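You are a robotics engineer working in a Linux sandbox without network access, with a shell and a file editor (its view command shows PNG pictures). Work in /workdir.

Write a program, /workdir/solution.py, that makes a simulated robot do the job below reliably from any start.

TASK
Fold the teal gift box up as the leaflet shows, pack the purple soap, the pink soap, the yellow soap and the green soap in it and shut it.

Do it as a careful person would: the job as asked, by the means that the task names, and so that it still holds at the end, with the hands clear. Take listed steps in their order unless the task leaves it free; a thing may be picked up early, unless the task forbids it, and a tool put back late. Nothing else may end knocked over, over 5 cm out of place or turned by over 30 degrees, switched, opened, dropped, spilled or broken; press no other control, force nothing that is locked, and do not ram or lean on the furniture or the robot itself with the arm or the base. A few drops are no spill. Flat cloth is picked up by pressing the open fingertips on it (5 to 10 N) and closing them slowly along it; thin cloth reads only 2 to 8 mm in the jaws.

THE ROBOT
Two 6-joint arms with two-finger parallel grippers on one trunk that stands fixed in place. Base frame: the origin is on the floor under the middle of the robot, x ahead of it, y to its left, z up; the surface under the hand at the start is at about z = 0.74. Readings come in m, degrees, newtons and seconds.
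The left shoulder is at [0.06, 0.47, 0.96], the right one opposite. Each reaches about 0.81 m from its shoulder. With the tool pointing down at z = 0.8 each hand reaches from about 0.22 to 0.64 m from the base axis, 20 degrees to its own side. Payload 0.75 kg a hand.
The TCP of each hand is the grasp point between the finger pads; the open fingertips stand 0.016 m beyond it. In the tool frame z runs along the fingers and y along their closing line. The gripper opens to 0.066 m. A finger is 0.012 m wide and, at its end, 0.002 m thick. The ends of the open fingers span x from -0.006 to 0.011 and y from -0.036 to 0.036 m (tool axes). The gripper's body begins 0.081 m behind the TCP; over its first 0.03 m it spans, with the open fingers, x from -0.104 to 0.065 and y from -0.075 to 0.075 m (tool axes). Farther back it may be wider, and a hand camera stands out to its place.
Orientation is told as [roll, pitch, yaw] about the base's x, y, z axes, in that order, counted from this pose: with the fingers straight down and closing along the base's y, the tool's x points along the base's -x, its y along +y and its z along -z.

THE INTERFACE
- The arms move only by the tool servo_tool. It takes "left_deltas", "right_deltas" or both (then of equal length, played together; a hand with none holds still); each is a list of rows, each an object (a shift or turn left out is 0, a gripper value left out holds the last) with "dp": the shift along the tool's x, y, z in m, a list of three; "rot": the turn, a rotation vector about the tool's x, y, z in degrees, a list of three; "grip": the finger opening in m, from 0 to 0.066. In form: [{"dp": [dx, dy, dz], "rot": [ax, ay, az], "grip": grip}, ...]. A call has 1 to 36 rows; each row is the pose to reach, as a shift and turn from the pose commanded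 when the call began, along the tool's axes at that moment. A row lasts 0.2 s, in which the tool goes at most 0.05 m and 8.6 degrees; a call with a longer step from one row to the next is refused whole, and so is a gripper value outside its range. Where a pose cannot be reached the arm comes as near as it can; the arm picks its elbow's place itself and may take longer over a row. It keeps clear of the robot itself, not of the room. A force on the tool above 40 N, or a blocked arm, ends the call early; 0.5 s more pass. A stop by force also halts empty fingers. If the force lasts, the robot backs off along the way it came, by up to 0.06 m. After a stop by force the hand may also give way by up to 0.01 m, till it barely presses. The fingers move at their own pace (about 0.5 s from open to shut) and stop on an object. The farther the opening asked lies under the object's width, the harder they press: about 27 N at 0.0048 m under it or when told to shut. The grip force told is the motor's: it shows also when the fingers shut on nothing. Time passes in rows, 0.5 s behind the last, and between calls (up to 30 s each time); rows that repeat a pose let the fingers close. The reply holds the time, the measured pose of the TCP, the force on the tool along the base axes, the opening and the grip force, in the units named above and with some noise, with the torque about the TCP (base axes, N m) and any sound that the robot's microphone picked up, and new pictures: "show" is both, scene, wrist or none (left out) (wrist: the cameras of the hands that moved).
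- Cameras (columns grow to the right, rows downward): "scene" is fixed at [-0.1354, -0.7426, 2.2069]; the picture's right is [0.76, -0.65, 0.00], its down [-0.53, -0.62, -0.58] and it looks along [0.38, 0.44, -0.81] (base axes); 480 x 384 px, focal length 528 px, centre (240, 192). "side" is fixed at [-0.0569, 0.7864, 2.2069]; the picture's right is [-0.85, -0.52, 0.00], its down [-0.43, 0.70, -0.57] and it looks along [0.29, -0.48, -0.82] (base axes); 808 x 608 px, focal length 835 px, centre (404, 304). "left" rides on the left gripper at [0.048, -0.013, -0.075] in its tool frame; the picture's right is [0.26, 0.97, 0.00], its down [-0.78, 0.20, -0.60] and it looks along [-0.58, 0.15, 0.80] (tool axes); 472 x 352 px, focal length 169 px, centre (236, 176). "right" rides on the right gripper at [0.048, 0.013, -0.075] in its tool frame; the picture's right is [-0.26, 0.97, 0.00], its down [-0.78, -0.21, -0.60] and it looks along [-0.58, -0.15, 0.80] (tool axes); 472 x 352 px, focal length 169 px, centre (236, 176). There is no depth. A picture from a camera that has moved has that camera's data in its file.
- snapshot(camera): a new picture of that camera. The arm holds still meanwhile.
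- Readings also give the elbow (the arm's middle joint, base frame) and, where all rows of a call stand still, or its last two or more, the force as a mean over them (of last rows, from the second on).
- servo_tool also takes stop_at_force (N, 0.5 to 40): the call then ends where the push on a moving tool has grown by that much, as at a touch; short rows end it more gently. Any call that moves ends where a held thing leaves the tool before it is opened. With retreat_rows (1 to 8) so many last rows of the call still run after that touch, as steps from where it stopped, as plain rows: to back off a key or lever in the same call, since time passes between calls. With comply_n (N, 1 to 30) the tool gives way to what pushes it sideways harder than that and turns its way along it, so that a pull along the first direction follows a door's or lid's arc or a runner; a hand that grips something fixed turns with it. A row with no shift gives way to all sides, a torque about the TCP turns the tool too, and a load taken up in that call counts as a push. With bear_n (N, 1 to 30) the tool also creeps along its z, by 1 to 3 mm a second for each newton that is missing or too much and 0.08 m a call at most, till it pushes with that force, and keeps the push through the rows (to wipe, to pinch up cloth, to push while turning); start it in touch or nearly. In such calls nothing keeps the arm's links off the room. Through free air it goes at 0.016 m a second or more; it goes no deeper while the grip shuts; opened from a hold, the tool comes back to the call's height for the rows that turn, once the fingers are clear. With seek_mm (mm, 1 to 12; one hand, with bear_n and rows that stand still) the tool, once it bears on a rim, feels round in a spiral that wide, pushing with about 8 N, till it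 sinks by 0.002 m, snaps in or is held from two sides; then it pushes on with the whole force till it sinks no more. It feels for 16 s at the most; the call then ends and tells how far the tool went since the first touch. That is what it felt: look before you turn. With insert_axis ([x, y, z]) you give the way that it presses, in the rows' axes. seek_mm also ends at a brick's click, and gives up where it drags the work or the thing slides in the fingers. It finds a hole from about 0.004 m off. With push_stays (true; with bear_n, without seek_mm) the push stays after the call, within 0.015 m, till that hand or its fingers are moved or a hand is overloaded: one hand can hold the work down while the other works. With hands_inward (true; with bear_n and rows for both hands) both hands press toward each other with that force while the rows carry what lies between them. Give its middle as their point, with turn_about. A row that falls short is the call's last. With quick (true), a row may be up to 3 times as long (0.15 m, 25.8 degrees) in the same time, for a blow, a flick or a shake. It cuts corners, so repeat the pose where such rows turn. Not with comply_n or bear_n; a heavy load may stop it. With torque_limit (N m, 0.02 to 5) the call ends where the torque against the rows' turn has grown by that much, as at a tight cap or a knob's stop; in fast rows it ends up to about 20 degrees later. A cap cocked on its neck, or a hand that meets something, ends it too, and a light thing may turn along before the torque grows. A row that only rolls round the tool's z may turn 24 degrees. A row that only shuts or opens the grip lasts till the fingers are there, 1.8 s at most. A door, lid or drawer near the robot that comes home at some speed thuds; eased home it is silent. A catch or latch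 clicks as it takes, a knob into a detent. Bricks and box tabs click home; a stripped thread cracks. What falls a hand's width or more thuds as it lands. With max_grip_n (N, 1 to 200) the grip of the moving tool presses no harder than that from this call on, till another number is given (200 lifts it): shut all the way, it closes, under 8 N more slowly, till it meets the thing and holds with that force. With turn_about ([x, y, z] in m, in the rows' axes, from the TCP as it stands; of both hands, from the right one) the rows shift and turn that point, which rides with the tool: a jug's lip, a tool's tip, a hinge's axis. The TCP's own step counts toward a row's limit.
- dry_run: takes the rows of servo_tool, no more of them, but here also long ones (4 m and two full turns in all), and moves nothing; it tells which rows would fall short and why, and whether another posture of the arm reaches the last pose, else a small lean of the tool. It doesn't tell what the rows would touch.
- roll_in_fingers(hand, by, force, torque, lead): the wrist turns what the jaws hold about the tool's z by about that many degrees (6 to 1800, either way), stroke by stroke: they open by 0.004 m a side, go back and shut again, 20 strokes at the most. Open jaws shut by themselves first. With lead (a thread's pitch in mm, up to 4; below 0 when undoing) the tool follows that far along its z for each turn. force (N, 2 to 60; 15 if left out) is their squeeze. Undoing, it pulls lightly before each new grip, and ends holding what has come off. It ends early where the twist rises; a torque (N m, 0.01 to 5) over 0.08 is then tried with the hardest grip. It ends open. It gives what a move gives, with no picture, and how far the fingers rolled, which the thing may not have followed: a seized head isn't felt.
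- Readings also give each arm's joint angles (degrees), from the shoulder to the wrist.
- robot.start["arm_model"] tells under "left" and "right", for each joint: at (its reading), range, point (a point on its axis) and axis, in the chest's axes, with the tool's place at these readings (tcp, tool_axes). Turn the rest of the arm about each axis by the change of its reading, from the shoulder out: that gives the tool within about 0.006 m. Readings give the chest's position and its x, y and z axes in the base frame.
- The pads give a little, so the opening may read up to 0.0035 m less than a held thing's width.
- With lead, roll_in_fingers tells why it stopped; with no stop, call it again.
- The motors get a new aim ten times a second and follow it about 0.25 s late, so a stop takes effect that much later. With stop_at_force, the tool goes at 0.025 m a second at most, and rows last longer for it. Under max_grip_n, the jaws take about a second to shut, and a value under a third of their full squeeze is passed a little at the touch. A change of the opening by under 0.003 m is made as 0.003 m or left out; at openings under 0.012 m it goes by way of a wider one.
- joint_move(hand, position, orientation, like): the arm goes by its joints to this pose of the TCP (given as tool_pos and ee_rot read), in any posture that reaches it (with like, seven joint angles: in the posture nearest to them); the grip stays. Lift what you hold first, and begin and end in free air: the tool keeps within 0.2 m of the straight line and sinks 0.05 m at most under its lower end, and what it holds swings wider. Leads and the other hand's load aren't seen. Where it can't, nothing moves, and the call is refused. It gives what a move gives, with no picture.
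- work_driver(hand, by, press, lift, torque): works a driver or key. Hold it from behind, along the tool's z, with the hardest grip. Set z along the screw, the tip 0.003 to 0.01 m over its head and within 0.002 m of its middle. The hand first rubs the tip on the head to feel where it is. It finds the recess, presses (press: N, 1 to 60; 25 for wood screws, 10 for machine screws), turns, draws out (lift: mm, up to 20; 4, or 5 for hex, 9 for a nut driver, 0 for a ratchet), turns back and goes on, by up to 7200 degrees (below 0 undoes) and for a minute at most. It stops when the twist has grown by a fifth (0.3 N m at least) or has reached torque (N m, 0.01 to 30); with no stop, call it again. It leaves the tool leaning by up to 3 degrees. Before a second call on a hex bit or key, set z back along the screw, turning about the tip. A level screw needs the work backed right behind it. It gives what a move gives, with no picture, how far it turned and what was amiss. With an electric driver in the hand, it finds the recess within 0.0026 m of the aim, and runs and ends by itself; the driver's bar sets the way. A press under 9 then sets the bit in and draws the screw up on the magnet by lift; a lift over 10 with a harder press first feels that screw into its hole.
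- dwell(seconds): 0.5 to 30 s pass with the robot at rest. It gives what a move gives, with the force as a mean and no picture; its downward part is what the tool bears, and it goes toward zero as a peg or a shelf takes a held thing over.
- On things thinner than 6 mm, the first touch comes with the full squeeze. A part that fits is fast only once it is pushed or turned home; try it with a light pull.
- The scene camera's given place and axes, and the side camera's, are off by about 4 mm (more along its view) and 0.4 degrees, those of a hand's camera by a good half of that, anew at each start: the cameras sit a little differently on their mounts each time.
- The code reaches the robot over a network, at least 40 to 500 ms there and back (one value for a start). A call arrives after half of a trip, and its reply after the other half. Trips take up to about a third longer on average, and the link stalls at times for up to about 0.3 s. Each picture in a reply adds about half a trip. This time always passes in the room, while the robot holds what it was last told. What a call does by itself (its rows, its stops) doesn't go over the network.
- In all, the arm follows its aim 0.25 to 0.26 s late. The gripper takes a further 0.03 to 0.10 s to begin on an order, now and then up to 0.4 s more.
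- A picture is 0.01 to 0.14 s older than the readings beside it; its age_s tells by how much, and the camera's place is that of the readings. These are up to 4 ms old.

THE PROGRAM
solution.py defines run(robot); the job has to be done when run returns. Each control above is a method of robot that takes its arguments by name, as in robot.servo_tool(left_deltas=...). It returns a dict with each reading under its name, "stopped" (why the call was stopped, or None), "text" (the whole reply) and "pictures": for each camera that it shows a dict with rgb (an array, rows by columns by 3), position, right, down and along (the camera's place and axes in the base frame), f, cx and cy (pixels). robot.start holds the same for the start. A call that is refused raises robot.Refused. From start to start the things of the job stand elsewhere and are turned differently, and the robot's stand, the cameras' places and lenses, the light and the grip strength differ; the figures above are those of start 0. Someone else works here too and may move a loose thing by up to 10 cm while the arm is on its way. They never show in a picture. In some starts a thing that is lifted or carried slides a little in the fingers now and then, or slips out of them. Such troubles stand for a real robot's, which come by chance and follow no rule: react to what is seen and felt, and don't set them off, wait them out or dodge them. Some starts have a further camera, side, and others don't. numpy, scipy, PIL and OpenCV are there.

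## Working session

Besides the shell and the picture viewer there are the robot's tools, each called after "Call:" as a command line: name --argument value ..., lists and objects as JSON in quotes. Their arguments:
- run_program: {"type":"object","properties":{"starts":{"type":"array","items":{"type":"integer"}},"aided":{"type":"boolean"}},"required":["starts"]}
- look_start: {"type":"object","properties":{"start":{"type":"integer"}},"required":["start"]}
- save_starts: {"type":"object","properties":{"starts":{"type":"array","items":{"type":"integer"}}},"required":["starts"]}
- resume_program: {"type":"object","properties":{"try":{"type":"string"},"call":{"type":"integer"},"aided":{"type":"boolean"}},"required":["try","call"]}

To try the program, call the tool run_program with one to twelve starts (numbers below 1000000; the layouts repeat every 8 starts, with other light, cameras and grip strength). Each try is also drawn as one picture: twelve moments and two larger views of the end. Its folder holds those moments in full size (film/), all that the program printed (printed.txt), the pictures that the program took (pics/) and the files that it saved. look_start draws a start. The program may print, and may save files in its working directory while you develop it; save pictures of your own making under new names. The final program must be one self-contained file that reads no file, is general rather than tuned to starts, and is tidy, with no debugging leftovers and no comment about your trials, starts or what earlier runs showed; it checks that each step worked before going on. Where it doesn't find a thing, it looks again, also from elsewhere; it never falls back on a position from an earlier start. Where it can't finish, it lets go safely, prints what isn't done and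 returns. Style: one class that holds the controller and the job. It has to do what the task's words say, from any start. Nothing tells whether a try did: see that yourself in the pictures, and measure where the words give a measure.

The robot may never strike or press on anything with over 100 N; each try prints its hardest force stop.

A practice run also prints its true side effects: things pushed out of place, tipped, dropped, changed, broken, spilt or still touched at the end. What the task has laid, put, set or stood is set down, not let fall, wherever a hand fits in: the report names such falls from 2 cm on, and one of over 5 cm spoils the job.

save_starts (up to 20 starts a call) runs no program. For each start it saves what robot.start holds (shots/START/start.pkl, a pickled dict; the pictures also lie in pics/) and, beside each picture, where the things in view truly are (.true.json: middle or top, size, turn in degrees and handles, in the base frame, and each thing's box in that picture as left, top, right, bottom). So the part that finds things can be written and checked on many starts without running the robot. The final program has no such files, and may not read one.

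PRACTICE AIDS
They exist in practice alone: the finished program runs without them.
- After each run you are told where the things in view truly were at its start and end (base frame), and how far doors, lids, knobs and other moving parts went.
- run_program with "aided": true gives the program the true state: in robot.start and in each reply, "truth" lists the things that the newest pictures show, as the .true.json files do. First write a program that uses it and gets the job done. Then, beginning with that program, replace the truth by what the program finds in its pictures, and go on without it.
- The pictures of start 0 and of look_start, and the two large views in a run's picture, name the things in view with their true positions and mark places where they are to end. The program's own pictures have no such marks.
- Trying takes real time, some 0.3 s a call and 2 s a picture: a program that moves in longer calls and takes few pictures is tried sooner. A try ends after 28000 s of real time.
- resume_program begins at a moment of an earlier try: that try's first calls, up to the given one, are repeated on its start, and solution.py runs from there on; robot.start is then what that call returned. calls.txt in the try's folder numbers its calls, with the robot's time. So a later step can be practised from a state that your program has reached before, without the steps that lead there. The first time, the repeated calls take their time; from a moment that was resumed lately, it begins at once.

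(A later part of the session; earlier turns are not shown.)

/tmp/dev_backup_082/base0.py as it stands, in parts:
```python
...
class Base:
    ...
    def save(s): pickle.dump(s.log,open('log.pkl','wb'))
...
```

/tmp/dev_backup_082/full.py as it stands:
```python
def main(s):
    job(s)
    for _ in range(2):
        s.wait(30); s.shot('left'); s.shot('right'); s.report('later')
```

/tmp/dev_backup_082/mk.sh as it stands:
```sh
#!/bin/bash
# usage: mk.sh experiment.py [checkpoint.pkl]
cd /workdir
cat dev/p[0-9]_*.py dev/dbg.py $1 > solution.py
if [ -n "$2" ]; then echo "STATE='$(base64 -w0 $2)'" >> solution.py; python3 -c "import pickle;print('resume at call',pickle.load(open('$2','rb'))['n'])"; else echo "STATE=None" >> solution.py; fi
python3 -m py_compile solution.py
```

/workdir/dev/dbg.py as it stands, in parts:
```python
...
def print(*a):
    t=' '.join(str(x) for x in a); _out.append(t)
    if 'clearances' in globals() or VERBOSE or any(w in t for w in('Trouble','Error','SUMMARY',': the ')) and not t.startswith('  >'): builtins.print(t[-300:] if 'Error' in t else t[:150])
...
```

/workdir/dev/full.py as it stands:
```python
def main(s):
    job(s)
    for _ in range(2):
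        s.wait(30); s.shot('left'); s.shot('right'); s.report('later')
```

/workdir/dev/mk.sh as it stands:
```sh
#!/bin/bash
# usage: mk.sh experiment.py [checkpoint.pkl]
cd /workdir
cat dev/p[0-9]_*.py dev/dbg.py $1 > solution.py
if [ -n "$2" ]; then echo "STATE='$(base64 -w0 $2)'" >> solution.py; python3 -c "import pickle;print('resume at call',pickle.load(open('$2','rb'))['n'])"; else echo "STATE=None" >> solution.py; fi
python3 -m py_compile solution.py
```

Call:
run_program --starts '[25,26,27,28,29,30,31,32]'

```text
start 25: the program ran to its end; ended at 1051 s after 472 calls; force stops 0; side effects: none; picture: runs/085_start25/film.png
truly, at the start (base frame, m): teal gift box middle [0.38, 0.002, 0.741], turned -94.0 degrees; purple soap middle [0.305, 0.281, 0.749], turned -85.0 degrees; teal gift box inside top [0.382, 0.002, 0.743], turned -94.0 degrees; pink soap middle [0.574, 0.206, 0.749], turned -94.0 degrees; yellow soap middle [0.306, -0.218, 0.749], turned -99.0 degrees; green soap middle [0.549, -0.213, 0.749], turned -49.0 degrees; teal gift box left front ear middle [0.309, 0.139, 0.741], turned to 0.0 degrees (shut 90.0, open 0.0); teal gift box left side middle [0.39, 0.133, 0.741], turned to 0.0 degrees (shut 90.0, open 0.0); teal gift box right front ear middle [0.29, -0.124, 0.741], turned to 0.0 degrees (shut 90.0, open 0.0); teal gift box wall top middle [0.277, 0.009, 0.741], turned to -0.0 degrees (shut 90.0, open 0.0); teal gift box front wall middle [0.301, 0.007, 0.741], turned to -0.0 degrees (shut 90.0, open 0.0); teal gift box inner wall middle [0.254, 0.011, 0.741], turned to -0.0 degrees (shut 90.0, open 0.0); teal gift box right side middle [0.371, -0.13, 0.741], turned to 0.0 degrees (shut 90.0, open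 0.0); teal gift box left back ear middle [0.469, 0.127, 0.741], turned to 0.0 degrees (shut 90.0, open 0.0); teal gift box right back ear middle [0.45, -0.136, 0.741], turned to 0.0 degrees (shut 90.0, open 0.0); teal gift box back wall middle [0.46, -0.004, 0.741], turned to -0.0 degrees (shut 90.0, open 0.0)
truly, at the end (base frame, m): teal gift box middle [0.371, 0.042, 0.741], turned -180.0 degrees; purple soap middle [0.448, 0.041, 0.752], turned -179.0 degrees; teal gift box inside top [0.371, 0.04, 0.743], turned -180.0 degrees; pink soap middle [0.398, 0.038, 0.752], turned -179.0 degrees; green soap middle [0.346, 0.039, 0.752], turned -180.0 degrees; teal gift box wall top middle [0.371, 0.098, 0.783], turned to 82.3 degrees (shut 90.0, open 0.0); teal gift box front wall middle [0.371, 0.101, 0.762], turned to 89.3 degrees (shut 90.0, open 0.0); teal gift box inner wall middle [0.371, 0.094, 0.763], turned to 96.7 degrees (shut 90.0, open 0.0); teal gift box lid flap middle [0.371, 0.09, 0.761], turned to 84.1 degrees (shut 90.0, open 0.0); teal gift box left front ear middle [0.457, 0.099, 0.762], turned to 89.5 degrees (shut 90.0, open 0.0); teal gift box lid middle [0.372, 0.035, 0.78], turned to 95.4 degrees (shut 90.0, open 0.0); teal gift box right front ear middle [0.285, 0.097, 0.762], turned to 89.5 degrees (shut 90.0, open 0.0); teal gift box left lid wing middle [0.475, 0.038, 0.765], turned to 102.3 degrees (shut 90.0, open 0.0); teal gift box left side middle [0.483, 0.043, 0.762], turned to 89.7 degrees (shut 90.0, open 0.0); teal gift box back wall middle [0.372, -0.018, 0.762], turned to 87.1 degrees (shut 90.0, open 0.0); teal gift box right lid wing middle [0.265, 0.036, 0.765], turned to 92.9 degrees (shut 90.0, open 0.0)
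truly, parts that move: teal gift box left front ear turns from 90 (shut) to 0 (open) degrees: 0 at the start, 0 to 143.1 on the way, 89.5 at the end; teal gift box left side turns from 90 (shut) to 0 (open) degrees: 0 at the start, 0 to 128.3 on the way, 89.7 at the end; teal gift box right front ear turns from 90 (shut) to 0 (open) degrees: 0 at the start, 0 to 142.8 on the way, 89.5 at the end; teal gift box wall top turns from 90 (shut) to 0 (open) degrees: -0 at the start, -3.4 to 93.9 on the way, 82.3 at the end; teal gift box front wall turns from 90 (shut) to 0 (open) degrees: -0 at the start, -4.6 to 92.5 on the way, 89.3 at the end; teal gift box inner wall turns from 90 (shut) to 0 (open) degrees: -0 at the start, -3.9 to 125.6 on the way, 96.7 at the end; teal gift box right side turns from 90 (shut) to 0 (open) degrees: 0 at the start, 0 to 128.9 on the way, 88.9 at the end; teal gift box left back ear turns from 90 (shut) to 0 (open) degrees: 0 at the start, 0 to 142.5 on the way, 92.5 at the end
park soap: the right hand holds 0.0 mm
The box is folded, packed and shut.

start 26: the program ran to its end; ended at 1052 s after 461 calls; force stops 0; side effects: none; picture: runs/085_start26/film.png
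truly, at the start (base frame, m): teal gift box middle [0.395, 0.04, 0.741], turned -89.0 degrees; purple soap middle [0.426, 0.257, 0.749], turned -124.0 degrees; teal gift box inside top [0.397, 0.04, 0.743], turned -89.0 degrees; pink soap middle [0.587, 0.273, 0.749], turned -65.0 degrees; yellow soap middle [0.304, -0.189, 0.749], turned -130.0 degrees; green soap middle [0.476, -0.22, 0.749], turned -68.0 degrees; teal gift box left side middle [0.392, 0.172, 0.741], turned to 0.0 degrees (shut 90.0, open 0.0); teal gift box left front ear middle [0.311, 0.17, 0.741], turned to 0.0 degrees (shut 90.0, open 0.0); teal gift box left back ear middle [0.471, 0.173, 0.741], turned to 0.0 degrees (shut 90.0, open 0.0); teal gift box front wall middle [0.316, 0.038, 0.741], turned to -0.0 degrees (shut 90.0, open 0.0); teal gift box wall top middle [0.292, 0.037, 0.741], turned to -0.0 degrees (shut 90.0, open 0.0); teal gift box back wall middle [0.475, 0.041, 0.741], turned to -0.0 degrees (shut 90.0, open 0.0); teal gift box right front ear middle [0.317, -0.094, 0.741], turned to 0.0 degrees (shut 90.0, open 0.0); teal gift box left lid wing middle [0.549, 0.165, 0.741], turned to 0.0 degrees (shut 90.0, open 0.0); teal gift box inner wall middle [0.268, 0.037, 0.741], turned to -0.0 degrees (shut 90.0, open 0.0); teal gift box right side middle [0.399, -0.093, 0.741], turned to 0.0 degrees (shut 90.0, open 0.0)
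truly, at the end (base frame, m): teal gift box middle [0.374, 0.054, 0.741], turned -179.0 degrees; purple soap middle [0.451, 0.055, 0.752], turned -180.0 degrees; teal gift box inside top [0.374, 0.053, 0.743], turned -179.0 degrees; pink soap middle [0.402, 0.048, 0.752], turned -179.0 degrees; teal gift box wall top middle [0.373, 0.11, 0.783], turned to 82.5 degrees (shut 90.0, open 0.0); teal gift box front wall middle [0.373, 0.114, 0.762], turned to 89.3 degrees (shut 90.0, open 0.0); teal gift box inner wall middle [0.373, 0.107, 0.763], turned to 96.4 degrees (shut 90.0, open 0.0); teal gift box left front ear middle [0.459, 0.112, 0.762], turned to 89.5 degrees (shut 90.0, open 0.0); teal gift box lid middle [0.374, 0.047, 0.78], turned to 95.3 degrees (shut 90.0, open 0.0); teal gift box right front ear middle [0.287, 0.108, 0.762], turned to 89.5 degrees (shut 90.0, open 0.0); teal gift box left lid wing middle [0.48, 0.051, 0.765], turned to 96.5 degrees (shut 90.0, open 0.0); teal gift box left side middle [0.486, 0.057, 0.762], turned to 89.6 degrees (shut 90.0, open 0.0); teal gift box right side middle [0.263, 0.052, 0.762], turned to 89.6 degrees (shut 90.0, open 0.0); teal gift box back wall middle [0.376, -0.006, 0.762], turned to 87.1 degrees (shut 90.0, open 0.0); teal gift box left back ear middle [0.464, 0.0, 0.762], turned to 89.3 degrees (shut 90.0, open 0.0); box leaflet middle [0.787, 0.058, 0.873], turned -90.0 degrees
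truly, parts that move: teal gift box left side turns from 90 (shut) to 0 (open) degrees: 0 at the start, 0 to 130.6 on the way, 89.6 at the end; teal gift box left front ear turns from 90 (shut) to 0 (open) degrees: 0 at the start, 0 to 144.2 on the way, 89.5 at the end; teal gift box left back ear turns from 90 (shut) to 0 (open) degrees: 0 at the start, 0 to 144 on the way, 89.3 at the end; teal gift box front wall turns from 90 (shut) to 0 (open) degrees: -0 at the start, -4.3 to 92.5 on the way, 89.3 at the end; teal gift box wall top turns from 90 (shut) to 0 (open) degrees: -0 at the start, -3.4 to 94 on the way, 82.5 at the end; teal gift box back wall turns from 90 (shut) to 0 (open) degrees: -0 at the start, -1.9 to 90.8 on the way, 87.1 at the end; teal gift box right front ear turns from 90 (shut) to 0 (open) degrees: 0 at the start, 0 to 144.6 on the way, 89.5 at the end; teal gift box left lid wing turns from 90 (shut) to 0 (open) degrees: 0 at the start, 0 to 162.4 on the way, 96.5 at the end
pack soap: the left hand holds 0.0 mm
The box is folded, packed and shut.

start 27: the program ran to its end; ended at 1014 s after 454 calls; force stops 0; side effects: none; picture: runs/085_start27/film.png
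truly, at the start (base frame, m): teal gift box middle [0.385, -0.019, 0.741], turned -95.0 degrees; purple soap middle [0.331, 0.287, 0.749], turned -66.0 degrees; teal gift box inside top [0.387, -0.019, 0.743], turned -95.0 degrees; pink soap middle [0.508, 0.283, 0.749], turned -134.0 degrees; yellow soap middle [0.298, -0.246, 0.749], turned -104.0 degrees; green soap middle [0.415, -0.236, 0.749], turned -58.0 degrees; teal gift box right side middle [0.373, -0.15, 0.741], turned to 0.0 degrees (shut 90.0, open 0.0); teal gift box right back ear middle [0.451, -0.157, 0.741], turned to 0.0 degrees (shut 90.0, open 0.0); teal gift box right front ear middle [0.292, -0.143, 0.741], turned to 0.0 degrees (shut 90.0, open 0.0); teal gift box left front ear middle [0.316, 0.12, 0.741], turned to 0.0 degrees (shut 90.0, open 0.0); teal gift box left side middle [0.397, 0.113, 0.741], turned to 0.0 degrees (shut 90.0, open 0.0); teal gift box right lid wing middle [0.529, -0.155, 0.741], turned to 0.0 degrees (shut 90.0, open 0.0); teal gift box back wall middle [0.464, -0.026, 0.741], turned to -0.0 degrees (shut 90.0, open 0.0); teal gift box front wall middle [0.305, -0.011, 0.741], turned to -0.0 degrees (shut 90.0, open 0.0); teal gift box left back ear middle [0.476, 0.105, 0.741], turned to 0.0 degrees (shut 90.0, open 0.0); teal gift box wall top middle [0.282, -0.009, 0.741], turned to -0.0 degrees (shut 90.0, open 0.0)
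truly, at the end (base frame, m): teal gift box middle [0.369, 0.04, 0.741], turned -179.0 degrees; teal gift box inside top [0.369, 0.038, 0.743], turned -179.0 degrees; yellow soap middle [0.294, 0.041, 0.752], turned -178.0 degrees; green soap middle [0.343, 0.038, 0.752], turned 180.0 degrees; teal gift box wall top middle [0.368, 0.096, 0.783], turned to 82.4 degrees (shut 90.0, open 0.0); teal gift box front wall middle [0.368, 0.099, 0.762], turned to 89.3 degrees (shut 90.0, open 0.0); teal gift box inner wall middle [0.368, 0.092, 0.763], turned to 96.5 degrees (shut 90.0, open 0.0); teal gift box lid flap middle [0.368, 0.088, 0.762], turned to 84.3 degrees (shut 90.0, open 0.0); teal gift box left front ear middle [0.454, 0.097, 0.762], turned to 89.5 degrees (shut 90.0, open 0.0); teal gift box lid middle [0.369, 0.033, 0.78], turned to 95.2 degrees (shut 90.0, open 0.0); teal gift box right front ear middle [0.282, 0.094, 0.762], turned to 89.5 degrees (shut 90.0, open 0.0); teal gift box back wall middle [0.37, -0.02, 0.762], turned to 87.1 degrees (shut 90.0, open 0.0); teal gift box left lid wing middle [0.475, 0.037, 0.765], turned to 93.7 degrees (shut 90.0, open 0.0); teal gift box left side middle [0.481, 0.042, 0.762], turned to 89.6 degrees (shut 90.0, open 0.0); teal gift box right lid wing middle [0.264, 0.033, 0.765], turned to 95.5 degrees (shut 90.0, open 0.0); teal gift box right back ear middle [0.282, -0.018, 0.762], turned to 89.3 degrees (shut 90.0, open 0.0)
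truly, parts that move: teal gift box right side turns from 90 (shut) to 0 (open) degrees: 0 at the start, 0 to 132.7 on the way, 88.6 at the end; teal gift box right back ear turns from 90 (shut) to 0 (open) degrees: 0 at the start, 0 to 144.5 on the way, 89.3 at the end; teal gift box right front ear turns from 90 (shut) to 0 (open) degrees: 0 at the start, 0 to 144 on the way, 89.5 at the end; teal gift box left front ear turns from 90 (shut) to 0 (open) degrees: 0 at the start, 0 to 142.7 on the way, 89.5 at the end; teal gift box left side turns from 90 (shut) to 0 (open) degrees: 0 at the start, 0 to 130.8 on the way, 89.6 at the end; teal gift box right lid wing turns from 90 (shut) to 0 (open) degrees: 0 at the start, 0 to 161.1 on the way, 95.5 at the end; teal gift box back wall turns from 90 (shut) to 0 (open) degrees: -0 at the start, -0.6 to 90.7 on the way, 87.1 at the end; teal gift box front wall turns from 90 (shut) to 0 (open) degrees: -0 at the start, -4 to 92.4 on the way, 89.3 at the end
The box is folded, packed and shut.

start 28: the program ran to its end; ended at 959 s after 437 calls; force stops 0; side effects: none; picture: runs/085_start28/film.png
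truly, at the start (base frame, m): teal gift box middle [0.387, 0.028, 0.741], turned -59.0 degrees; purple soap middle [0.434, 0.323, 0.749], turned -83.0 degrees; teal gift box inside top [0.388, 0.029, 0.743], turned -59.0 degrees; pink soap middle [0.551, 0.316, 0.749], turned -103.0 degrees; yellow soap middle [0.508, -0.168, 0.749], turned -112.0 degrees; green soap middle [0.603, -0.264, 0.749], turned -54.0 degrees; teal gift box right front ear middle [0.386, -0.127, 0.741], turned to 0.0 degrees (shut 90.0, open 0.0); teal gift box wall top middle [0.298, -0.026, 0.741], turned to -0.0 degrees (shut 90.0, open 0.0); teal gift box front wall middle [0.319, -0.014, 0.741], turned to -0.0 degrees (shut 90.0, open 0.0); teal gift box inner wall middle [0.278, -0.038, 0.741], turned to -0.0 degrees (shut 90.0, open 0.0); teal gift box right side middle [0.456, -0.085, 0.741], turned to 0.0 degrees (shut 90.0, open 0.0); teal gift box left back ear middle [0.385, 0.182, 0.741], turned to 0.0 degrees (shut 90.0, open 0.0); teal gift box left side middle [0.318, 0.141, 0.741], turned to 0.0 degrees (shut 90.0, open 0.0); teal gift box right back ear middle [0.523, -0.043, 0.741], turned to 0.0 degrees (shut 90.0, open 0.0); teal gift box left lid wing middle [0.457, 0.214, 0.741], turned to 0.0 degrees (shut 90.0, open 0.0); teal gift box back wall middle [0.455, 0.07, 0.741], turned to -0.0 degrees (shut 90.0, open 0.0)
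truly, at the end (base frame, m): teal gift box middle [0.376, 0.059, 0.741], turned -176.0 degrees; purple soap middle [0.451, 0.06, 0.752], turned -176.0 degrees; teal gift box inside top [0.376, 0.058, 0.743], turned -176.0 degrees; pink soap middle [0.402, 0.054, 0.752], turned -177.0 degrees; yellow soap middle [0.303, 0.051, 0.752], turned -176.0 degrees; green soap middle [0.353, 0.052, 0.752], turned -176.0 degrees; teal gift box wall top middle [0.372, 0.115, 0.783], turned to 83.0 degrees (shut 90.0, open 0.0); teal gift box lid flap middle [0.373, 0.107, 0.768], turned to 86.9 degrees (shut 90.0, open 0.0); teal gift box front wall middle [0.372, 0.119, 0.762], turned to 89.3 degrees (shut 90.0, open 0.0); teal gift box inner wall middle [0.373, 0.111, 0.763], turned to 96.0 degrees (shut 90.0, open 0.0); teal gift box lid middle [0.377, 0.052, 0.783], turned to 92.3 degrees (shut 90.0, open 0.0); teal gift box left front ear middle [0.458, 0.121, 0.762], turned to 89.5 degrees (shut 90.0, open 0.0); teal gift box right front ear middle [0.287, 0.109, 0.762], turned to 89.5 degrees (shut 90.0, open 0.0); teal gift box left lid wing middle [0.481, 0.062, 0.769], turned to 98.6 degrees (shut 90.0, open 0.0); teal gift box left side middle [0.488, 0.067, 0.762], turned to 89.5 degrees (shut 90.0, open 0.0); teal gift box right lid wing middle [0.271, 0.047, 0.768], turned to 95.6 degrees (shut 90.0, open 0.0)
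truly, parts that move: teal gift box right front ear turns from 90 (shut) to 0 (open) degrees: 0 at the start, 0 to 143.6 on the way, 89.5 at the end; teal gift box wall top turns from 90 (shut) to 0 (open) degrees: -0 at the start, -2.5 to 94 on the way, 83 at the end; teal gift box front wall turns from 90 (shut) to 0 (open) degrees: -0 at the start, -3.3 to 92.4 on the way, 89.3 at the end; teal gift box inner wall turns from 90 (shut) to 0 (open) degrees: -0 at the start, -5.5 to 122.8 on the way, 96 at the end; teal gift box right side turns from 90 (shut) to 0 (open) degrees: 0 at the start, -0.1 to 129.8 on the way, 88.6 at the end; teal gift box left back ear turns from 90 (shut) to 0 (open) degrees: 0 at the start, -0.1 to 143.4 on the way, 91.3 at the end; teal gift box left side turns from 90 (shut) to 0 (open) degrees: 0 at the start, -0.1 to 130.3 on the way, 89.5 at the end; teal gift box right back ear turns from 90 (shut) to 0 (open) degrees: 0 at the start, 0 to 145 on the way, 91.6 at the end
The box is folded, packed and shut.

start 29: the program ran to its end; ended at 1082 s after 467 calls; force stops 0; side effects: none; picture: runs/085_start29/film.png
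truly, at the start (base frame, m): teal gift box middle [0.403, 0.03, 0.741], turned -87.0 degrees; purple soap middle [0.4, 0.305, 0.749], turned -98.0 degrees; teal gift box inside top [0.404, 0.03, 0.743], turned -87.0 degrees; pink soap middle [0.583, 0.272, 0.749], turned -66.0 degrees; yellow soap middle [0.308, -0.215, 0.749], turned -73.0 degrees; green soap middle [0.587, -0.198, 0.749], turned -85.0 degrees; teal gift box left front ear middle [0.314, 0.157, 0.741], turned to 0.0 degrees (shut 90.0, open 0.0); teal gift box left side middle [0.395, 0.162, 0.741], turned to 0.0 degrees (shut 90.0, open 0.0); teal gift box right front ear middle [0.329, -0.107, 0.741], turned to 0.0 degrees (shut 90.0, open 0.0); teal gift box right side middle [0.41, -0.102, 0.741], turned to 0.0 degrees (shut 90.0, open 0.0); teal gift box front wall middle [0.323, 0.025, 0.741], turned to -0.0 degrees (shut 90.0, open 0.0); teal gift box wall top middle [0.299, 0.024, 0.741], turned to -0.0 degrees (shut 90.0, open 0.0); teal gift box inner wall middle [0.276, 0.023, 0.741], turned to -0.0 degrees (shut 90.0, open 0.0); teal gift box left back ear middle [0.474, 0.166, 0.741], turned to 0.0 degrees (shut 90.0, open 0.0); teal gift box right back ear middle [0.489, -0.097, 0.741], turned to 0.0 degrees (shut 90.0, open 0.0); teal gift box back wall middle [0.482, 0.034, 0.741], turned to -0.0 degrees (shut 90.0, open 0.0)
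truly, at the end (base frame, m): teal gift box middle [0.37, 0.055, 0.741], turned -176.0 degrees; purple soap middle [0.443, 0.056, 0.752], turned -175.0 degrees; teal gift box inside top [0.37, 0.054, 0.743], turned -176.0 degrees; pink soap middle [0.395, 0.05, 0.752], turned -175.0 degrees; yellow soap middle [0.297, 0.048, 0.752], turned -177.0 degrees; green soap middle [0.346, 0.053, 0.752], turned -177.0 degrees; teal gift box wall top middle [0.365, 0.111, 0.783], turned to 83.0 degrees (shut 90.0, open 0.0); teal gift box front wall middle [0.365, 0.115, 0.762], turned to 89.3 degrees (shut 90.0, open 0.0); teal gift box inner wall middle [0.366, 0.107, 0.763], turned to 95.9 degrees (shut 90.0, open 0.0); teal gift box lid flap middle [0.366, 0.103, 0.765], turned to 85.7 degrees (shut 90.0, open 0.0); teal gift box left front ear middle [0.451, 0.118, 0.762], turned to 89.5 degrees (shut 90.0, open 0.0); teal gift box lid middle [0.37, 0.048, 0.782], turned to 93.7 degrees (shut 90.0, open 0.0); teal gift box right front ear middle [0.28, 0.104, 0.762], turned to 89.5 degrees (shut 90.0, open 0.0); teal gift box left lid wing middle [0.476, 0.059, 0.767], turned to 94.4 degrees (shut 90.0, open 0.0); teal gift box left side middle [0.481, 0.064, 0.762], turned to 89.4 degrees (shut 90.0, open 0.0); teal gift box back wall middle [0.375, -0.005, 0.762], turned to 87.0 degrees (shut 90.0, open 0.0)
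truly, parts that move: teal gift box left front ear turns from 90 (shut) to 0 (open) degrees: 0 at the start, 0 to 142.7 on the way, 89.5 at the end; teal gift box left side turns from 90 (shut) to 0 (open) degrees: 0 at the start, 0 to 129.2 on the way, 89.4 at the end; teal gift box right front ear turns from 90 (shut) to 0 (open) degrees: 0 at the start, 0 to 142.6 on the way, 89.5 at the end; teal gift box right side turns from 90 (shut) to 0 (open) degrees: 0 at the start, -0.1 to 130.1 on the way, 88.9 at the end; teal gift box front wall turns from 90 (shut) to 0 (open) degrees: -0 at the start, -5.3 to 92.5 on the way, 89.3 at the end; teal gift box wall top turns from 90 (shut) to 0 (open) degrees: -0 at the start, -2.4 to 94 on the way, 83 at the end; teal gift box inner wall turns from 90 (shut) to 0 (open) degrees: -0 at the start, -5.4 to 122.9 on the way, 95.9 at the end; teal gift box left back ear turns from 90 (shut) to 0 (open) degrees: 0 at the start, 0 to 144.6 on the way, 90.9 at the end
pack soap: the left hand holds 0.0 mm
The box is folded, packed and shut.

start 30: the program ran to its end; ended at 973 s after 443 calls; force stops 0; side effects: none; picture: runs/085_start30/film.png
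truly, at the start (base frame, m): teal gift box middle [0.401, 0.014, 0.741], turned -93.0 degrees; purple soap middle [0.382, 0.235, 0.749], turned -72.0 degrees; teal gift box inside top [0.403, 0.014, 0.743], turned -93.0 degrees; pink soap middle [0.556, 0.277, 0.749], turned -66.0 degrees; yellow soap middle [0.467, -0.233, 0.749], turned -88.0 degrees; green soap middle [0.616, -0.274, 0.749], turned -95.0 degrees; teal gift box right front ear middle [0.313, -0.113, 0.741], turned to 0.0 degrees (shut 90.0, open 0.0); teal gift box right side middle [0.394, -0.118, 0.741], turned to 0.0 degrees (shut 90.0, open 0.0); teal gift box right back ear middle [0.473, -0.122, 0.741], turned to 0.0 degrees (shut 90.0, open 0.0); teal gift box front wall middle [0.322, 0.018, 0.741], turned to -0.0 degrees (shut 90.0, open 0.0); teal gift box wall top middle [0.298, 0.02, 0.741], turned to -0.0 degrees (shut 90.0, open 0.0); teal gift box inner wall middle [0.274, 0.021, 0.741], turned to -0.0 degrees (shut 90.0, open 0.0); teal gift box back wall middle [0.481, 0.009, 0.741], turned to -0.0 degrees (shut 90.0, open 0.0); teal gift box left front ear middle [0.327, 0.15, 0.741], turned to 0.0 degrees (shut 90.0, open 0.0); teal gift box left side middle [0.409, 0.146, 0.741], turned to 0.0 degrees (shut 90.0, open 0.0); teal gift box right lid wing middle [0.551, -0.117, 0.741], turned to 0.0 degrees (shut 90.0, open 0.0)
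truly, at the end (base frame, m): teal gift box middle [0.37, 0.046, 0.741], turned -176.0 degrees; purple soap middle [0.444, 0.045, 0.752], turned -176.0 degrees; pink soap middle [0.396, 0.042, 0.752], turned -177.0 degrees; yellow soap middle [0.296, 0.04, 0.752], turned -176.0 degrees; green soap middle [0.345, 0.038, 0.752], turned -176.0 degrees; teal gift box wall top middle [0.367, 0.102, 0.783], turned to 83.2 degrees (shut 90.0, open 0.0); teal gift box front wall middle [0.367, 0.105, 0.762], turned to 89.3 degrees (shut 90.0, open 0.0); teal gift box inner wall middle [0.367, 0.098, 0.763], turned to 95.7 degrees (shut 90.0, open 0.0); teal gift box lid flap middle [0.367, 0.093, 0.765], turned to 85.6 degrees (shut 90.0, open 0.0); teal gift box left front ear middle [0.453, 0.107, 0.762], turned to 89.5 degrees (shut 90.0, open 0.0); teal gift box lid middle [0.371, 0.039, 0.782], turned to 93.8 degrees (shut 90.0, open 0.0); teal gift box right front ear middle [0.281, 0.096, 0.762], turned to 89.5 degrees (shut 90.0, open 0.0); teal gift box left side middle [0.482, 0.053, 0.762], turned to 89.5 degrees (shut 90.0, open 0.0); teal gift box back wall middle [0.374, -0.014, 0.762], turned to 87.0 degrees (shut 90.0, open 0.0); teal gift box right lid wing middle [0.266, 0.034, 0.767], turned to 97.9 degrees (shut 90.0, open 0.0); teal gift box right back ear middle [0.286, -0.016, 0.762], turned to 89.3 degrees (shut 90.0, open 0.0)
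truly, parts that move: teal gift box right front ear turns from 90 (shut) to 0 (open) degrees: 0 at the start, 0 to 142.6 on the way, 89.5 at the end; teal gift box right side turns from 90 (shut) to 0 (open) degrees: 0 at the start, 0 to 127.4 on the way, 88.6 at the end; teal gift box right back ear turns from 90 (shut) to 0 (open) degrees: 0 at the start, -0.3 to 143.5 on the way, 89.3 at the end; teal gift box front wall turns from 90 (shut) to 0 (open) degrees: -0 at the start, -2.7 to 92.1 on the way, 89.3 at the end; teal gift box wall top turns from 90 (shut) to 0 (open) degrees: -0 at the start, -2.4 to 94.1 on the way, 83.2 at the end; teal gift box inner wall turns from 90 (shut) to 0 (open) degrees: -0 at the start, -5.3 to 121 on the way, 95.7 at the end; teal gift box back wall turns from 90 (shut) to 0 (open) degrees: -0 at the start, -1.1 to 90.7 on the way, 87 at the end; teal gift box left front ear turns from 90 (shut) to 0 (open) degrees: 0 at the start, 0 to 141 on the way, 89.5 at the end
The box is folded, packed and shut.

start 31: the program ran to its end; ended at 1008 s after 465 calls; force stops 0; side effects: none; picture: runs/085_start31/film.png
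truly, at the start (base frame, m): teal gift box middle [0.402, -0.002, 0.741], turned -84.0 degrees; purple soap middle [0.443, 0.202, 0.749], turned -75.0 degrees; teal gift box inside top [0.404, -0.002, 0.743], turned -84.0 degrees; pink soap middle [0.613, 0.293, 0.749], turned -123.0 degrees; yellow soap middle [0.379, -0.273, 0.749], turned -95.0 degrees; green soap middle [0.563, -0.224, 0.749], turned -65.0 degrees; teal gift box right front ear middle [0.335, -0.142, 0.741], turned to 0.0 degrees (shut 90.0, open 0.0); teal gift box left front ear middle [0.307, 0.121, 0.741], turned to 0.0 degrees (shut 90.0, open 0.0); teal gift box left side middle [0.388, 0.13, 0.741], turned to 0.0 degrees (shut 90.0, open 0.0); teal gift box right side middle [0.416, -0.133, 0.741], turned to 0.0 degrees (shut 90.0, open 0.0); teal gift box front wall middle [0.323, -0.01, 0.741], turned to -0.0 degrees (shut 90.0, open 0.0); teal gift box wall top middle [0.299, -0.013, 0.741], turned to -0.0 degrees (shut 90.0, open 0.0); teal gift box inner wall middle [0.276, -0.015, 0.741], turned to -0.0 degrees (shut 90.0, open 0.0); teal gift box left back ear middle [0.467, 0.137, 0.741], turned to 0.0 degrees (shut 90.0, open 0.0); teal gift box right back ear middle [0.494, -0.125, 0.741], turned to 0.0 degrees (shut 90.0, open 0.0); teal gift box back wall middle [0.481, 0.006, 0.741], turned to -0.0 degrees (shut 90.0, open 0.0)
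truly, at the end (base frame, m): teal gift box middle [0.373, 0.057, 0.741], turned -175.0 degrees; purple soap middle [0.448, 0.066, 0.752], turned -173.0 degrees; teal gift box inside top [0.373, 0.055, 0.743], turned -175.0 degrees; pink soap middle [0.4, 0.059, 0.752], turned -174.0 degrees; yellow soap middle [0.299, 0.044, 0.752], turned -172.0 degrees; green soap middle [0.347, 0.051, 0.752], turned -174.0 degrees; teal gift box wall top middle [0.368, 0.113, 0.783], turned to 82.2 degrees (shut 90.0, open 0.0); teal gift box front wall middle [0.368, 0.116, 0.762], turned to 89.3 degrees (shut 90.0, open 0.0); teal gift box lid flap middle [0.369, 0.104, 0.766], turned to 86.3 degrees (shut 90.0, open 0.0); teal gift box inner wall middle [0.368, 0.109, 0.763], turned to 96.7 degrees (shut 90.0, open 0.0); teal gift box left front ear middle [0.454, 0.121, 0.762], turned to 89.5 degrees (shut 90.0, open 0.0); teal gift box lid middle [0.374, 0.05, 0.783], turned to 93.0 degrees (shut 90.0, open 0.0); teal gift box right front ear middle [0.283, 0.104, 0.762], turned to 89.5 degrees (shut 90.0, open 0.0); teal gift box left lid wing middle [0.478, 0.062, 0.768], turned to 98.6 degrees (shut 90.0, open 0.0); teal gift box left side middle [0.485, 0.067, 0.762], turned to 89.6 degrees (shut 90.0, open 0.0); teal gift box back wall middle [0.379, -0.003, 0.762], turned to 86.9 degrees (shut 90.0, open 0.0)
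truly, parts that move: teal gift box right front ear turns from 90 (shut) to 0 (open) degrees: 0 at the start, 0 to 143.1 on the way, 89.5 at the end; teal gift box left front ear turns from 90 (shut) to 0 (open) degrees: 0 at the start, 0 to 143 on the way, 89.5 at the end; teal gift box left side turns from 90 (shut) to 0 (open) degrees: 0 at the start, -0.1 to 127.8 on the way, 89.6 at the end; teal gift box right side turns from 90 (shut) to 0 (open) degrees: 0 at the start, -0.1 to 127.5 on the way, 88.6 at the end; teal gift box front wall turns from 90 (shut) to 0 (open) degrees: -0 at the start, -11.7 to 92.2 on the way, 89.3 at the end; teal gift box wall top turns from 90 (shut) to 0 (open) degrees: -0 at the start, -2.9 to 94 on the way, 82.2 at the end; teal gift box inner wall turns from 90 (shut) to 0 (open) degrees: -0 at the start, -5.8 to 123.6 on the way, 96.7 at the end; teal gift box left back ear turns from 90 (shut) to 0 (open) degrees: 0 at the start, 0 to 143.7 on the way, 91 at the end
The box is folded, packed and shut.

start 32: the program ran to its end; ended at 1006 s after 484 calls; force stops 1, the hardest at 40 N; side effects: none; picture: runs/085_start32/film.png
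truly, at the start (base frame, m): teal gift box middle [0.388, -0.002, 0.741], turned -101.0 degrees; purple soap middle [0.404, 0.27, 0.749], turned -46.0 degrees; teal gift box inside top [0.389, -0.002, 0.743], turned -101.0 degrees; pink soap middle [0.604, 0.185, 0.749], turned -60.0 degrees; yellow soap middle [0.395, -0.284, 0.749], turned -68.0 degrees; green soap middle [0.506, -0.23, 0.749], turned -107.0 degrees; teal gift box right side middle [0.363, -0.131, 0.741], turned to 0.0 degrees (shut 90.0, open 0.0); teal gift box right back ear middle [0.441, -0.146, 0.741], turned to 0.0 degrees (shut 90.0, open 0.0); teal gift box right front ear middle [0.283, -0.116, 0.741], turned to 0.0 degrees (shut 90.0, open 0.0); teal gift box right lid wing middle [0.519, -0.151, 0.741], turned to 0.0 degrees (shut 90.0, open 0.0); teal gift box left front ear middle [0.333, 0.143, 0.741], turned to 0.0 degrees (shut 90.0, open 0.0); teal gift box left side middle [0.413, 0.128, 0.741], turned to 0.0 degrees (shut 90.0, open 0.0); teal gift box back wall middle [0.466, -0.017, 0.741], turned to -0.0 degrees (shut 90.0, open 0.0); teal gift box wall top middle [0.286, 0.018, 0.741], turned to -0.0 degrees (shut 90.0, open 0.0); teal gift box front wall middle [0.309, 0.013, 0.741], turned to -0.0 degrees (shut 90.0, open 0.0); teal gift box inner wall middle [0.263, 0.022, 0.741], turned to -0.0 degrees (shut 90.0, open 0.0)
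truly, at the end (base frame, m): teal gift box middle [0.374, 0.024, 0.741], turned 177.0 degrees; purple soap middle [0.449, 0.025, 0.752], turned 177.0 degrees; teal gift box inside top [0.374, 0.022, 0.743], turned 177.0 degrees; pink soap middle [0.4, 0.025, 0.752], turned 178.0 degrees; yellow soap middle [0.298, 0.032, 0.752], turned 179.0 degrees; green soap middle [0.346, 0.026, 0.752], turned 178.0 degrees; teal gift box wall top middle [0.377, 0.08, 0.783], turned to 82.0 degrees (shut 90.0, open 0.0); teal gift box front wall middle [0.378, 0.083, 0.762], turned to 89.4 degrees (shut 90.0, open 0.0); teal gift box inner wall middle [0.377, 0.076, 0.763], turned to 97.9 degrees (shut 90.0, open 0.0); teal gift box lid flap middle [0.377, 0.072, 0.76], turned to 82.0 degrees (shut 90.0, open 0.0); teal gift box left front ear middle [0.463, 0.075, 0.762], turned to 89.5 degrees (shut 90.0, open 0.0); teal gift box right front ear middle [0.292, 0.084, 0.762], turned to 89.5 degrees (shut 90.0, open 0.0); teal gift box back wall middle [0.371, -0.036, 0.762], turned to 87.2 degrees (shut 90.0, open 0.0); teal gift box lid middle [0.374, 0.017, 0.779], turned to 96.2 degrees (shut 90.0, open 0.0); teal gift box left back ear middle [0.459, -0.037, 0.762], turned to 89.3 degrees (shut 90.0, open 0.0); teal gift box left lid wing middle [0.48, 0.012, 0.764], turned to 93.0 degrees (shut 90.0, open 0.0)
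truly, parts that move: teal gift box right side turns from 90 (shut) to 0 (open) degrees: 0 at the start, 0 to 133.1 on the way, 88.6 at the end; teal gift box right back ear turns from 90 (shut) to 0 (open) degrees: 0 at the start, -0.4 to 143.5 on the way, 89.3 at the end; teal gift box right front ear turns from 90 (shut) to 0 (open) degrees: 0 at the start, 0 to 143.4 on the way, 89.5 at the end; teal gift box right lid wing turns from 90 (shut) to 0 (open) degrees: 0 at the start, 0 to 168.6 on the way, 99.5 at the end; teal gift box left front ear turns from 90 (shut) to 0 (open) degrees: 0 at the start, 0 to 142.9 on the way, 89.5 at the end; teal gift box left side turns from 90 (shut) to 0 (open) degrees: 0 at the start, -0.1 to 130.2 on the way, 89.9 at the end; teal gift box back wall turns from 90 (shut) to 0 (open) degrees: -0 at the start, -2.3 to 91.1 on the way, 87.2 at the end; teal gift box wall top turns from 90 (shut) to 0 (open) degrees: -0 at the start, -3.2 to 94.3 on the way, 82 at the end
shut lid: the arm was stopped in row 3 (left hand): the force on the tool passed its limit at 40 N (the readings are from after the stop); the commanded pose is now the measured one
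shut lid: the box is not seen
The box is folded, packed and shut.
```

```bash
cd /workdir; ls runs/085_start32 runs/085_start32/film; ls runs/085_start32/pics | tail -24; tail -75 runs/085_start32/calls.txt | cut -c1-130
```

```text
runs/085_start32:
calls.txt
film
film.png
pics
printed.txt
solution.py

runs/085_start32/film:
00_0s.png
01_45s.png
02_68s.png
03_110s.png
04_168s.png
05_243s.png
06_310s.png
07_434s.png
08_598s.png
09_780s.png
10_869s.png
11_1006s.png
505_left.json
505_left.png
506_right.json
506_right.png
508_left.json
508_left.png
509_right.json
509_right.png
516_left.json
516_left.png
517_right.json
517_right.png
519_left.json
519_left.png
520_right.json
520_right.png
528_left.json
528_left.png
529_right.json
529_right.png
535_left.json
535_left.png
536_right.json
536_right.png
410 880.1 s servo_tool
411 885.7 s servo_tool
412 885.8 s snapshot
413 885.9 s snapshot
414 889.1 s servo_tool
415 889.1 s snapshot
416 889.2 s snapshot
417 892.1 s servo_tool
418 894.3 s servo_tool
419 898.9 s servo_tool
420 900.3 s servo_tool
421 906.5 s servo_tool
422 906.5 s snapshot
423 906.6 s snapshot
424 911.9 s servo_tool
425 911.9 s snapshot
426 912.0 s snapshot
427 915.0 s servo_tool
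428 916.0 s servo_tool
429 921.4 s servo_tool
430 922.9 s servo_tool
431 924.3 s servo_tool
432 925.7 s servo_tool
433 927.9 s servo_tool
434 927.9 s snapshot
435 928.0 s snapshot
436 929.7 s servo_tool
437 930.9 s servo_tool
438 932.0 s servo_tool
439 933.7 s servo_tool
440 935.1 s servo_tool
441 936.2 s servo_tool
442 937.2 s servo_tool
443 938.2 s servo_tool
444 939.4 s servo_tool
445 940.9 s servo_tool
446 941.9 s servo_tool
447 942.8 s servo_tool
448 943.8 s servo_tool
449 945.0 s servo_tool
450 946.1 s servo_tool
451 948.1 s servo_tool
452 949.9 s servo_tool
453 955.5 s servo_tool
454 955.5 s snapshot
455 955.6 s snapshot
456 961.2 s servo_tool
457 961.2 s snapshot
458 961.3 s snapshot
459 963.6 s servo_tool
460 965.4 s servo_tool
461 967.5 s servo_tool
462 968.9 s servo_tool
463 974.5 s servo_tool
464 974.5 s snapshot
465 974.6 s snapshot
466 979.7 s servo_tool
467 979.8 s snapshot
468 979.9 s snapshot
469 982.1 s servo_tool
470 983.1 s servo_tool
471 988.1 s servo_tool
472 989.0 s servo_tool
473 990.0 s servo_tool
474 991.0 s servo_tool
475 993.2 s servo_tool
476 993.2 s snapshot
477 993.3 s snapshot
478 995.6 s servo_tool
479 996.8 s servo_tool
480 998.5 s servo_tool
481 1000.4 s servo_tool
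482 1006.0 s servo_tool
483 1006.1 s snapshot
484 1006.2 s snapshot
```

```bash
cd /workdir; python3 - <<'E'
from PIL import Image
import glob
fs=sorted(glob.glob('runs/085_start32/pics/*.png'),key=lambda f:int(f.split('/')[-1].split('_')[0]))[-14:]
print([f.split('/')[-1] for f in fs])
pick=[fs[i] for i in (0,1,2,3,6,7,10,11,12,13)]
W=Image.new('RGB',(4*378,3*282))
for i,f in enumerate(pick): W.paste(Image.open(f).resize((378,282)),((i%4)*378,(i//4)*282))
W.save('/tmp/v32.png'); print([f.split('/')[-1] for f in pick])
E
```

```text
['485_left.png', '486_right.png', '505_left.png', '506_right.png', '508_left.png', '509_right.png', '516_left.png', '517_right.png', '519_left.png', '520_right.png', '528_left.png', '529_right.png', '535_left.png', '536_right.png']
['485_left.png', '486_right.png', '505_left.png', '506_right.png', '516_left.png', '517_right.png', '528_left.png', '529_right.png', '535_left.png', '536_right.png']
```

View /tmp/v32.png

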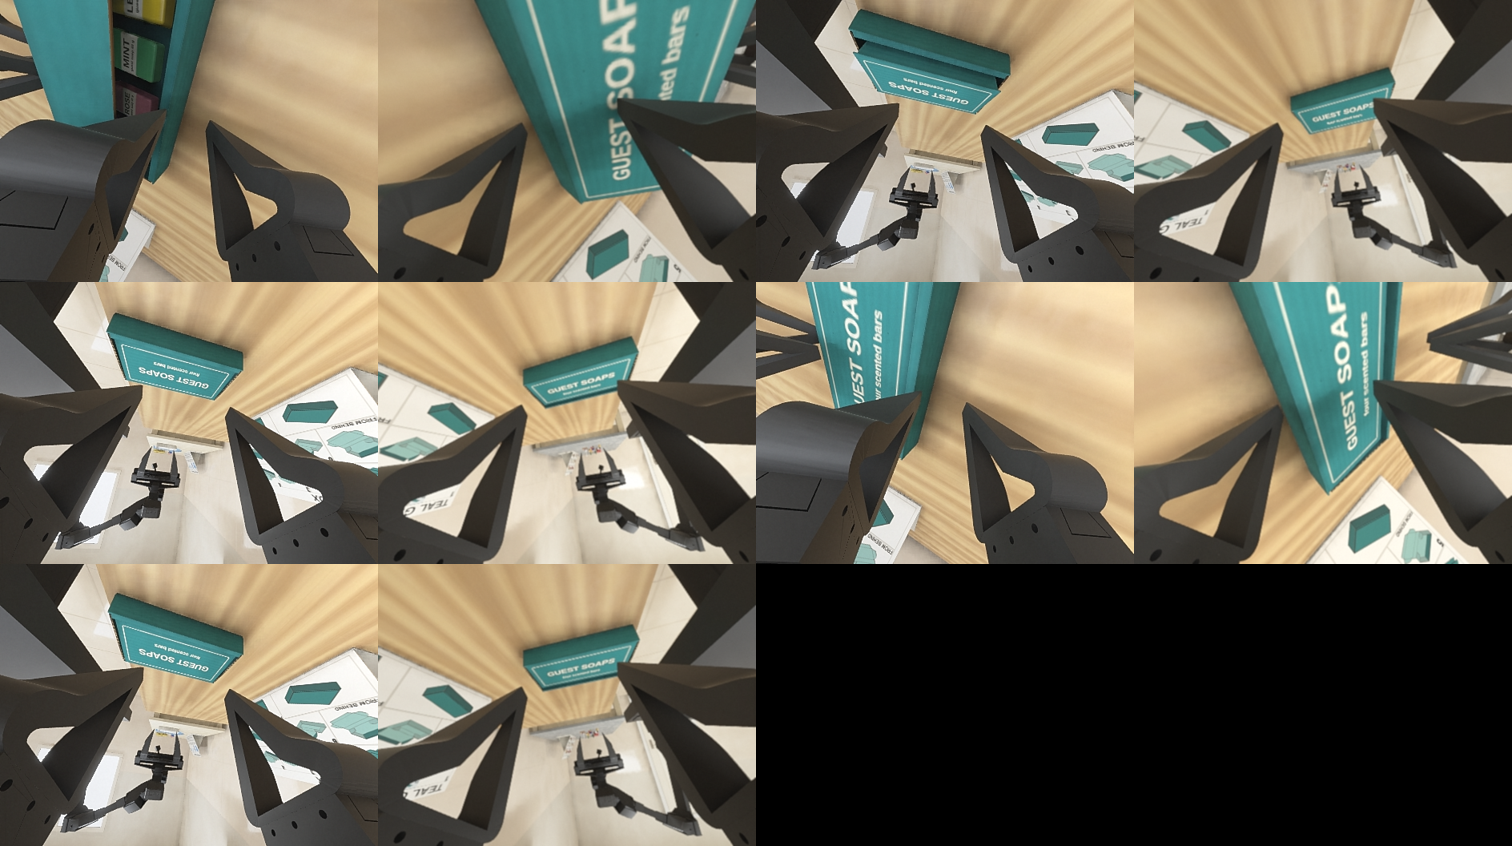

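```bash
cd /workdir; dev/mk.sh dev/full.py
```

```text
(no output)
```

Call:
run_program --starts '[32]' --aided true

```text
start 32: the program ran to its end; ended at 1103 s after 499 calls; force stops 1, the hardest at 40 N; side effects: none; picture: runs/086_start32/film.png
truly, at the start (base frame, m): teal gift box middle [0.388, -0.002, 0.741], turned -101.0 degrees; purple soap middle [0.404, 0.27, 0.749], turned -46.0 degrees; teal gift box inside top [0.389, -0.002, 0.743], turned -101.0 degrees; pink soap middle [0.604, 0.185, 0.749], turned -60.0 degrees; yellow soap middle [0.395, -0.284, 0.749], turned -68.0 degrees; green soap middle [0.506, -0.23, 0.749], turned -107.0 degrees; teal gift box right side middle [0.363, -0.131, 0.741], turned to 0.0 degrees (shut 90.0, open 0.0); teal gift box right back ear middle [0.441, -0.146, 0.741], turned to 0.0 degrees (shut 90.0, open 0.0); teal gift box right front ear middle [0.283, -0.116, 0.741], turned to 0.0 degrees (shut 90.0, open 0.0); teal gift box right lid wing middle [0.519, -0.151, 0.741], turned to 0.0 degrees (shut 90.0, open 0.0); teal gift box left front ear middle [0.333, 0.143, 0.741], turned to 0.0 degrees (shut 90.0, open 0.0); teal gift box left side middle [0.413, 0.128, 0.741], turned to 0.0 degrees (shut 90.0, open 0.0); teal gift box back wall middle [0.466, -0.017, 0.741], turned to -0.0 degrees (shut 90.0, open 0.0); teal gift box wall top middle [0.286, 0.018, 0.741], turned to -0.0 degrees (shut 90.0, open 0.0); teal gift box front wall middle [0.309, 0.013, 0.741], turned to -0.0 degrees (shut 90.0, open 0.0); teal gift box inner wall middle [0.263, 0.022, 0.741], turned to -0.0 degrees (shut 90.0, open 0.0)
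truly, at the end (base frame, m): teal gift box middle [0.364, 0.037, 0.741], turned -178.0 degrees; purple soap middle [0.441, 0.039, 0.752], turned -180.0 degrees; teal gift box inside top [0.364, 0.035, 0.743], turned -178.0 degrees; pink soap middle [0.39, 0.036, 0.752], turned -178.0 degrees; yellow soap middle [0.288, 0.039, 0.752], turned -178.0 degrees; green soap middle [0.336, 0.039, 0.752], turned -178.0 degrees; teal gift box wall top middle [0.362, 0.093, 0.783], turned to 81.5 degrees (shut 90.0, open 0.0); teal gift box front wall middle [0.362, 0.096, 0.762], turned to 89.3 degrees (shut 90.0, open 0.0); teal gift box inner wall middle [0.362, 0.089, 0.763], turned to 97.4 degrees (shut 90.0, open 0.0); teal gift box lid flap middle [0.362, 0.084, 0.763], turned to 84.7 degrees (shut 90.0, open 0.0); teal gift box left front ear middle [0.448, 0.095, 0.762], turned to 89.5 degrees (shut 90.0, open 0.0); teal gift box lid middle [0.364, 0.03, 0.781], turned to 94.7 degrees (shut 90.0, open 0.0); teal gift box right front ear middle [0.276, 0.09, 0.762], turned to 89.5 degrees (shut 90.0, open 0.0); teal gift box back wall middle [0.366, -0.024, 0.762], turned to 87.1 degrees (shut 90.0, open 0.0); teal gift box left lid wing middle [0.47, 0.035, 0.766], turned to 93.0 degrees (shut 90.0, open 0.0); teal gift box left side middle [0.475, 0.04, 0.762], turned to 89.7 degrees (shut 90.0, open 0.0)
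truly, parts that move: teal gift box right side turns from 90 (shut) to 0 (open) degrees: 0 at the start, 0 to 131.4 on the way, 88.6 at the end; teal gift box right back ear turns from 90 (shut) to 0 (open) degrees: 0 at the start, -0.3 to 143.8 on the way, 92.3 at the end; teal gift box right front ear turns from 90 (shut) to 0 (open) degrees: 0 at the start, 0 to 142.5 on the way, 89.5 at the end; teal gift box right lid wing turns from 90 (shut) to 0 (open) degrees: 0 at the start, 0 to 163.1 on the way, 96.4 at the end; teal gift box left front ear turns from 90 (shut) to 0 (open) degrees: 0 at the start, -0.3 to 142.8 on the way, 89.5 at the end; teal gift box left side turns from 90 (shut) to 0 (open) degrees: 0 at the start, -0.1 to 129 on the way, 89.7 at the end; teal gift box back wall turns from 90 (shut) to 0 (open) degrees: -0 at the start, -2 to 91.1 on the way, 87.1 at the end; teal gift box wall top turns from 90 (shut) to 0 (open) degrees: -0 at the start, -2.9 to 94.3 on the way, 81.5 at the end
shut lid: the arm was stopped in row 4 (left hand): the force on the tool passed its limit at 40 N (the readings are from after the stop); the command
SUMMARY done 9 calls 499 back=87 front=89 inner=97 lbe=92 lfe=90 ls=90 lw=93 lid=95 rbe=92 rfe=90 rs=89 rw=96 top=82 tuck=85
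```

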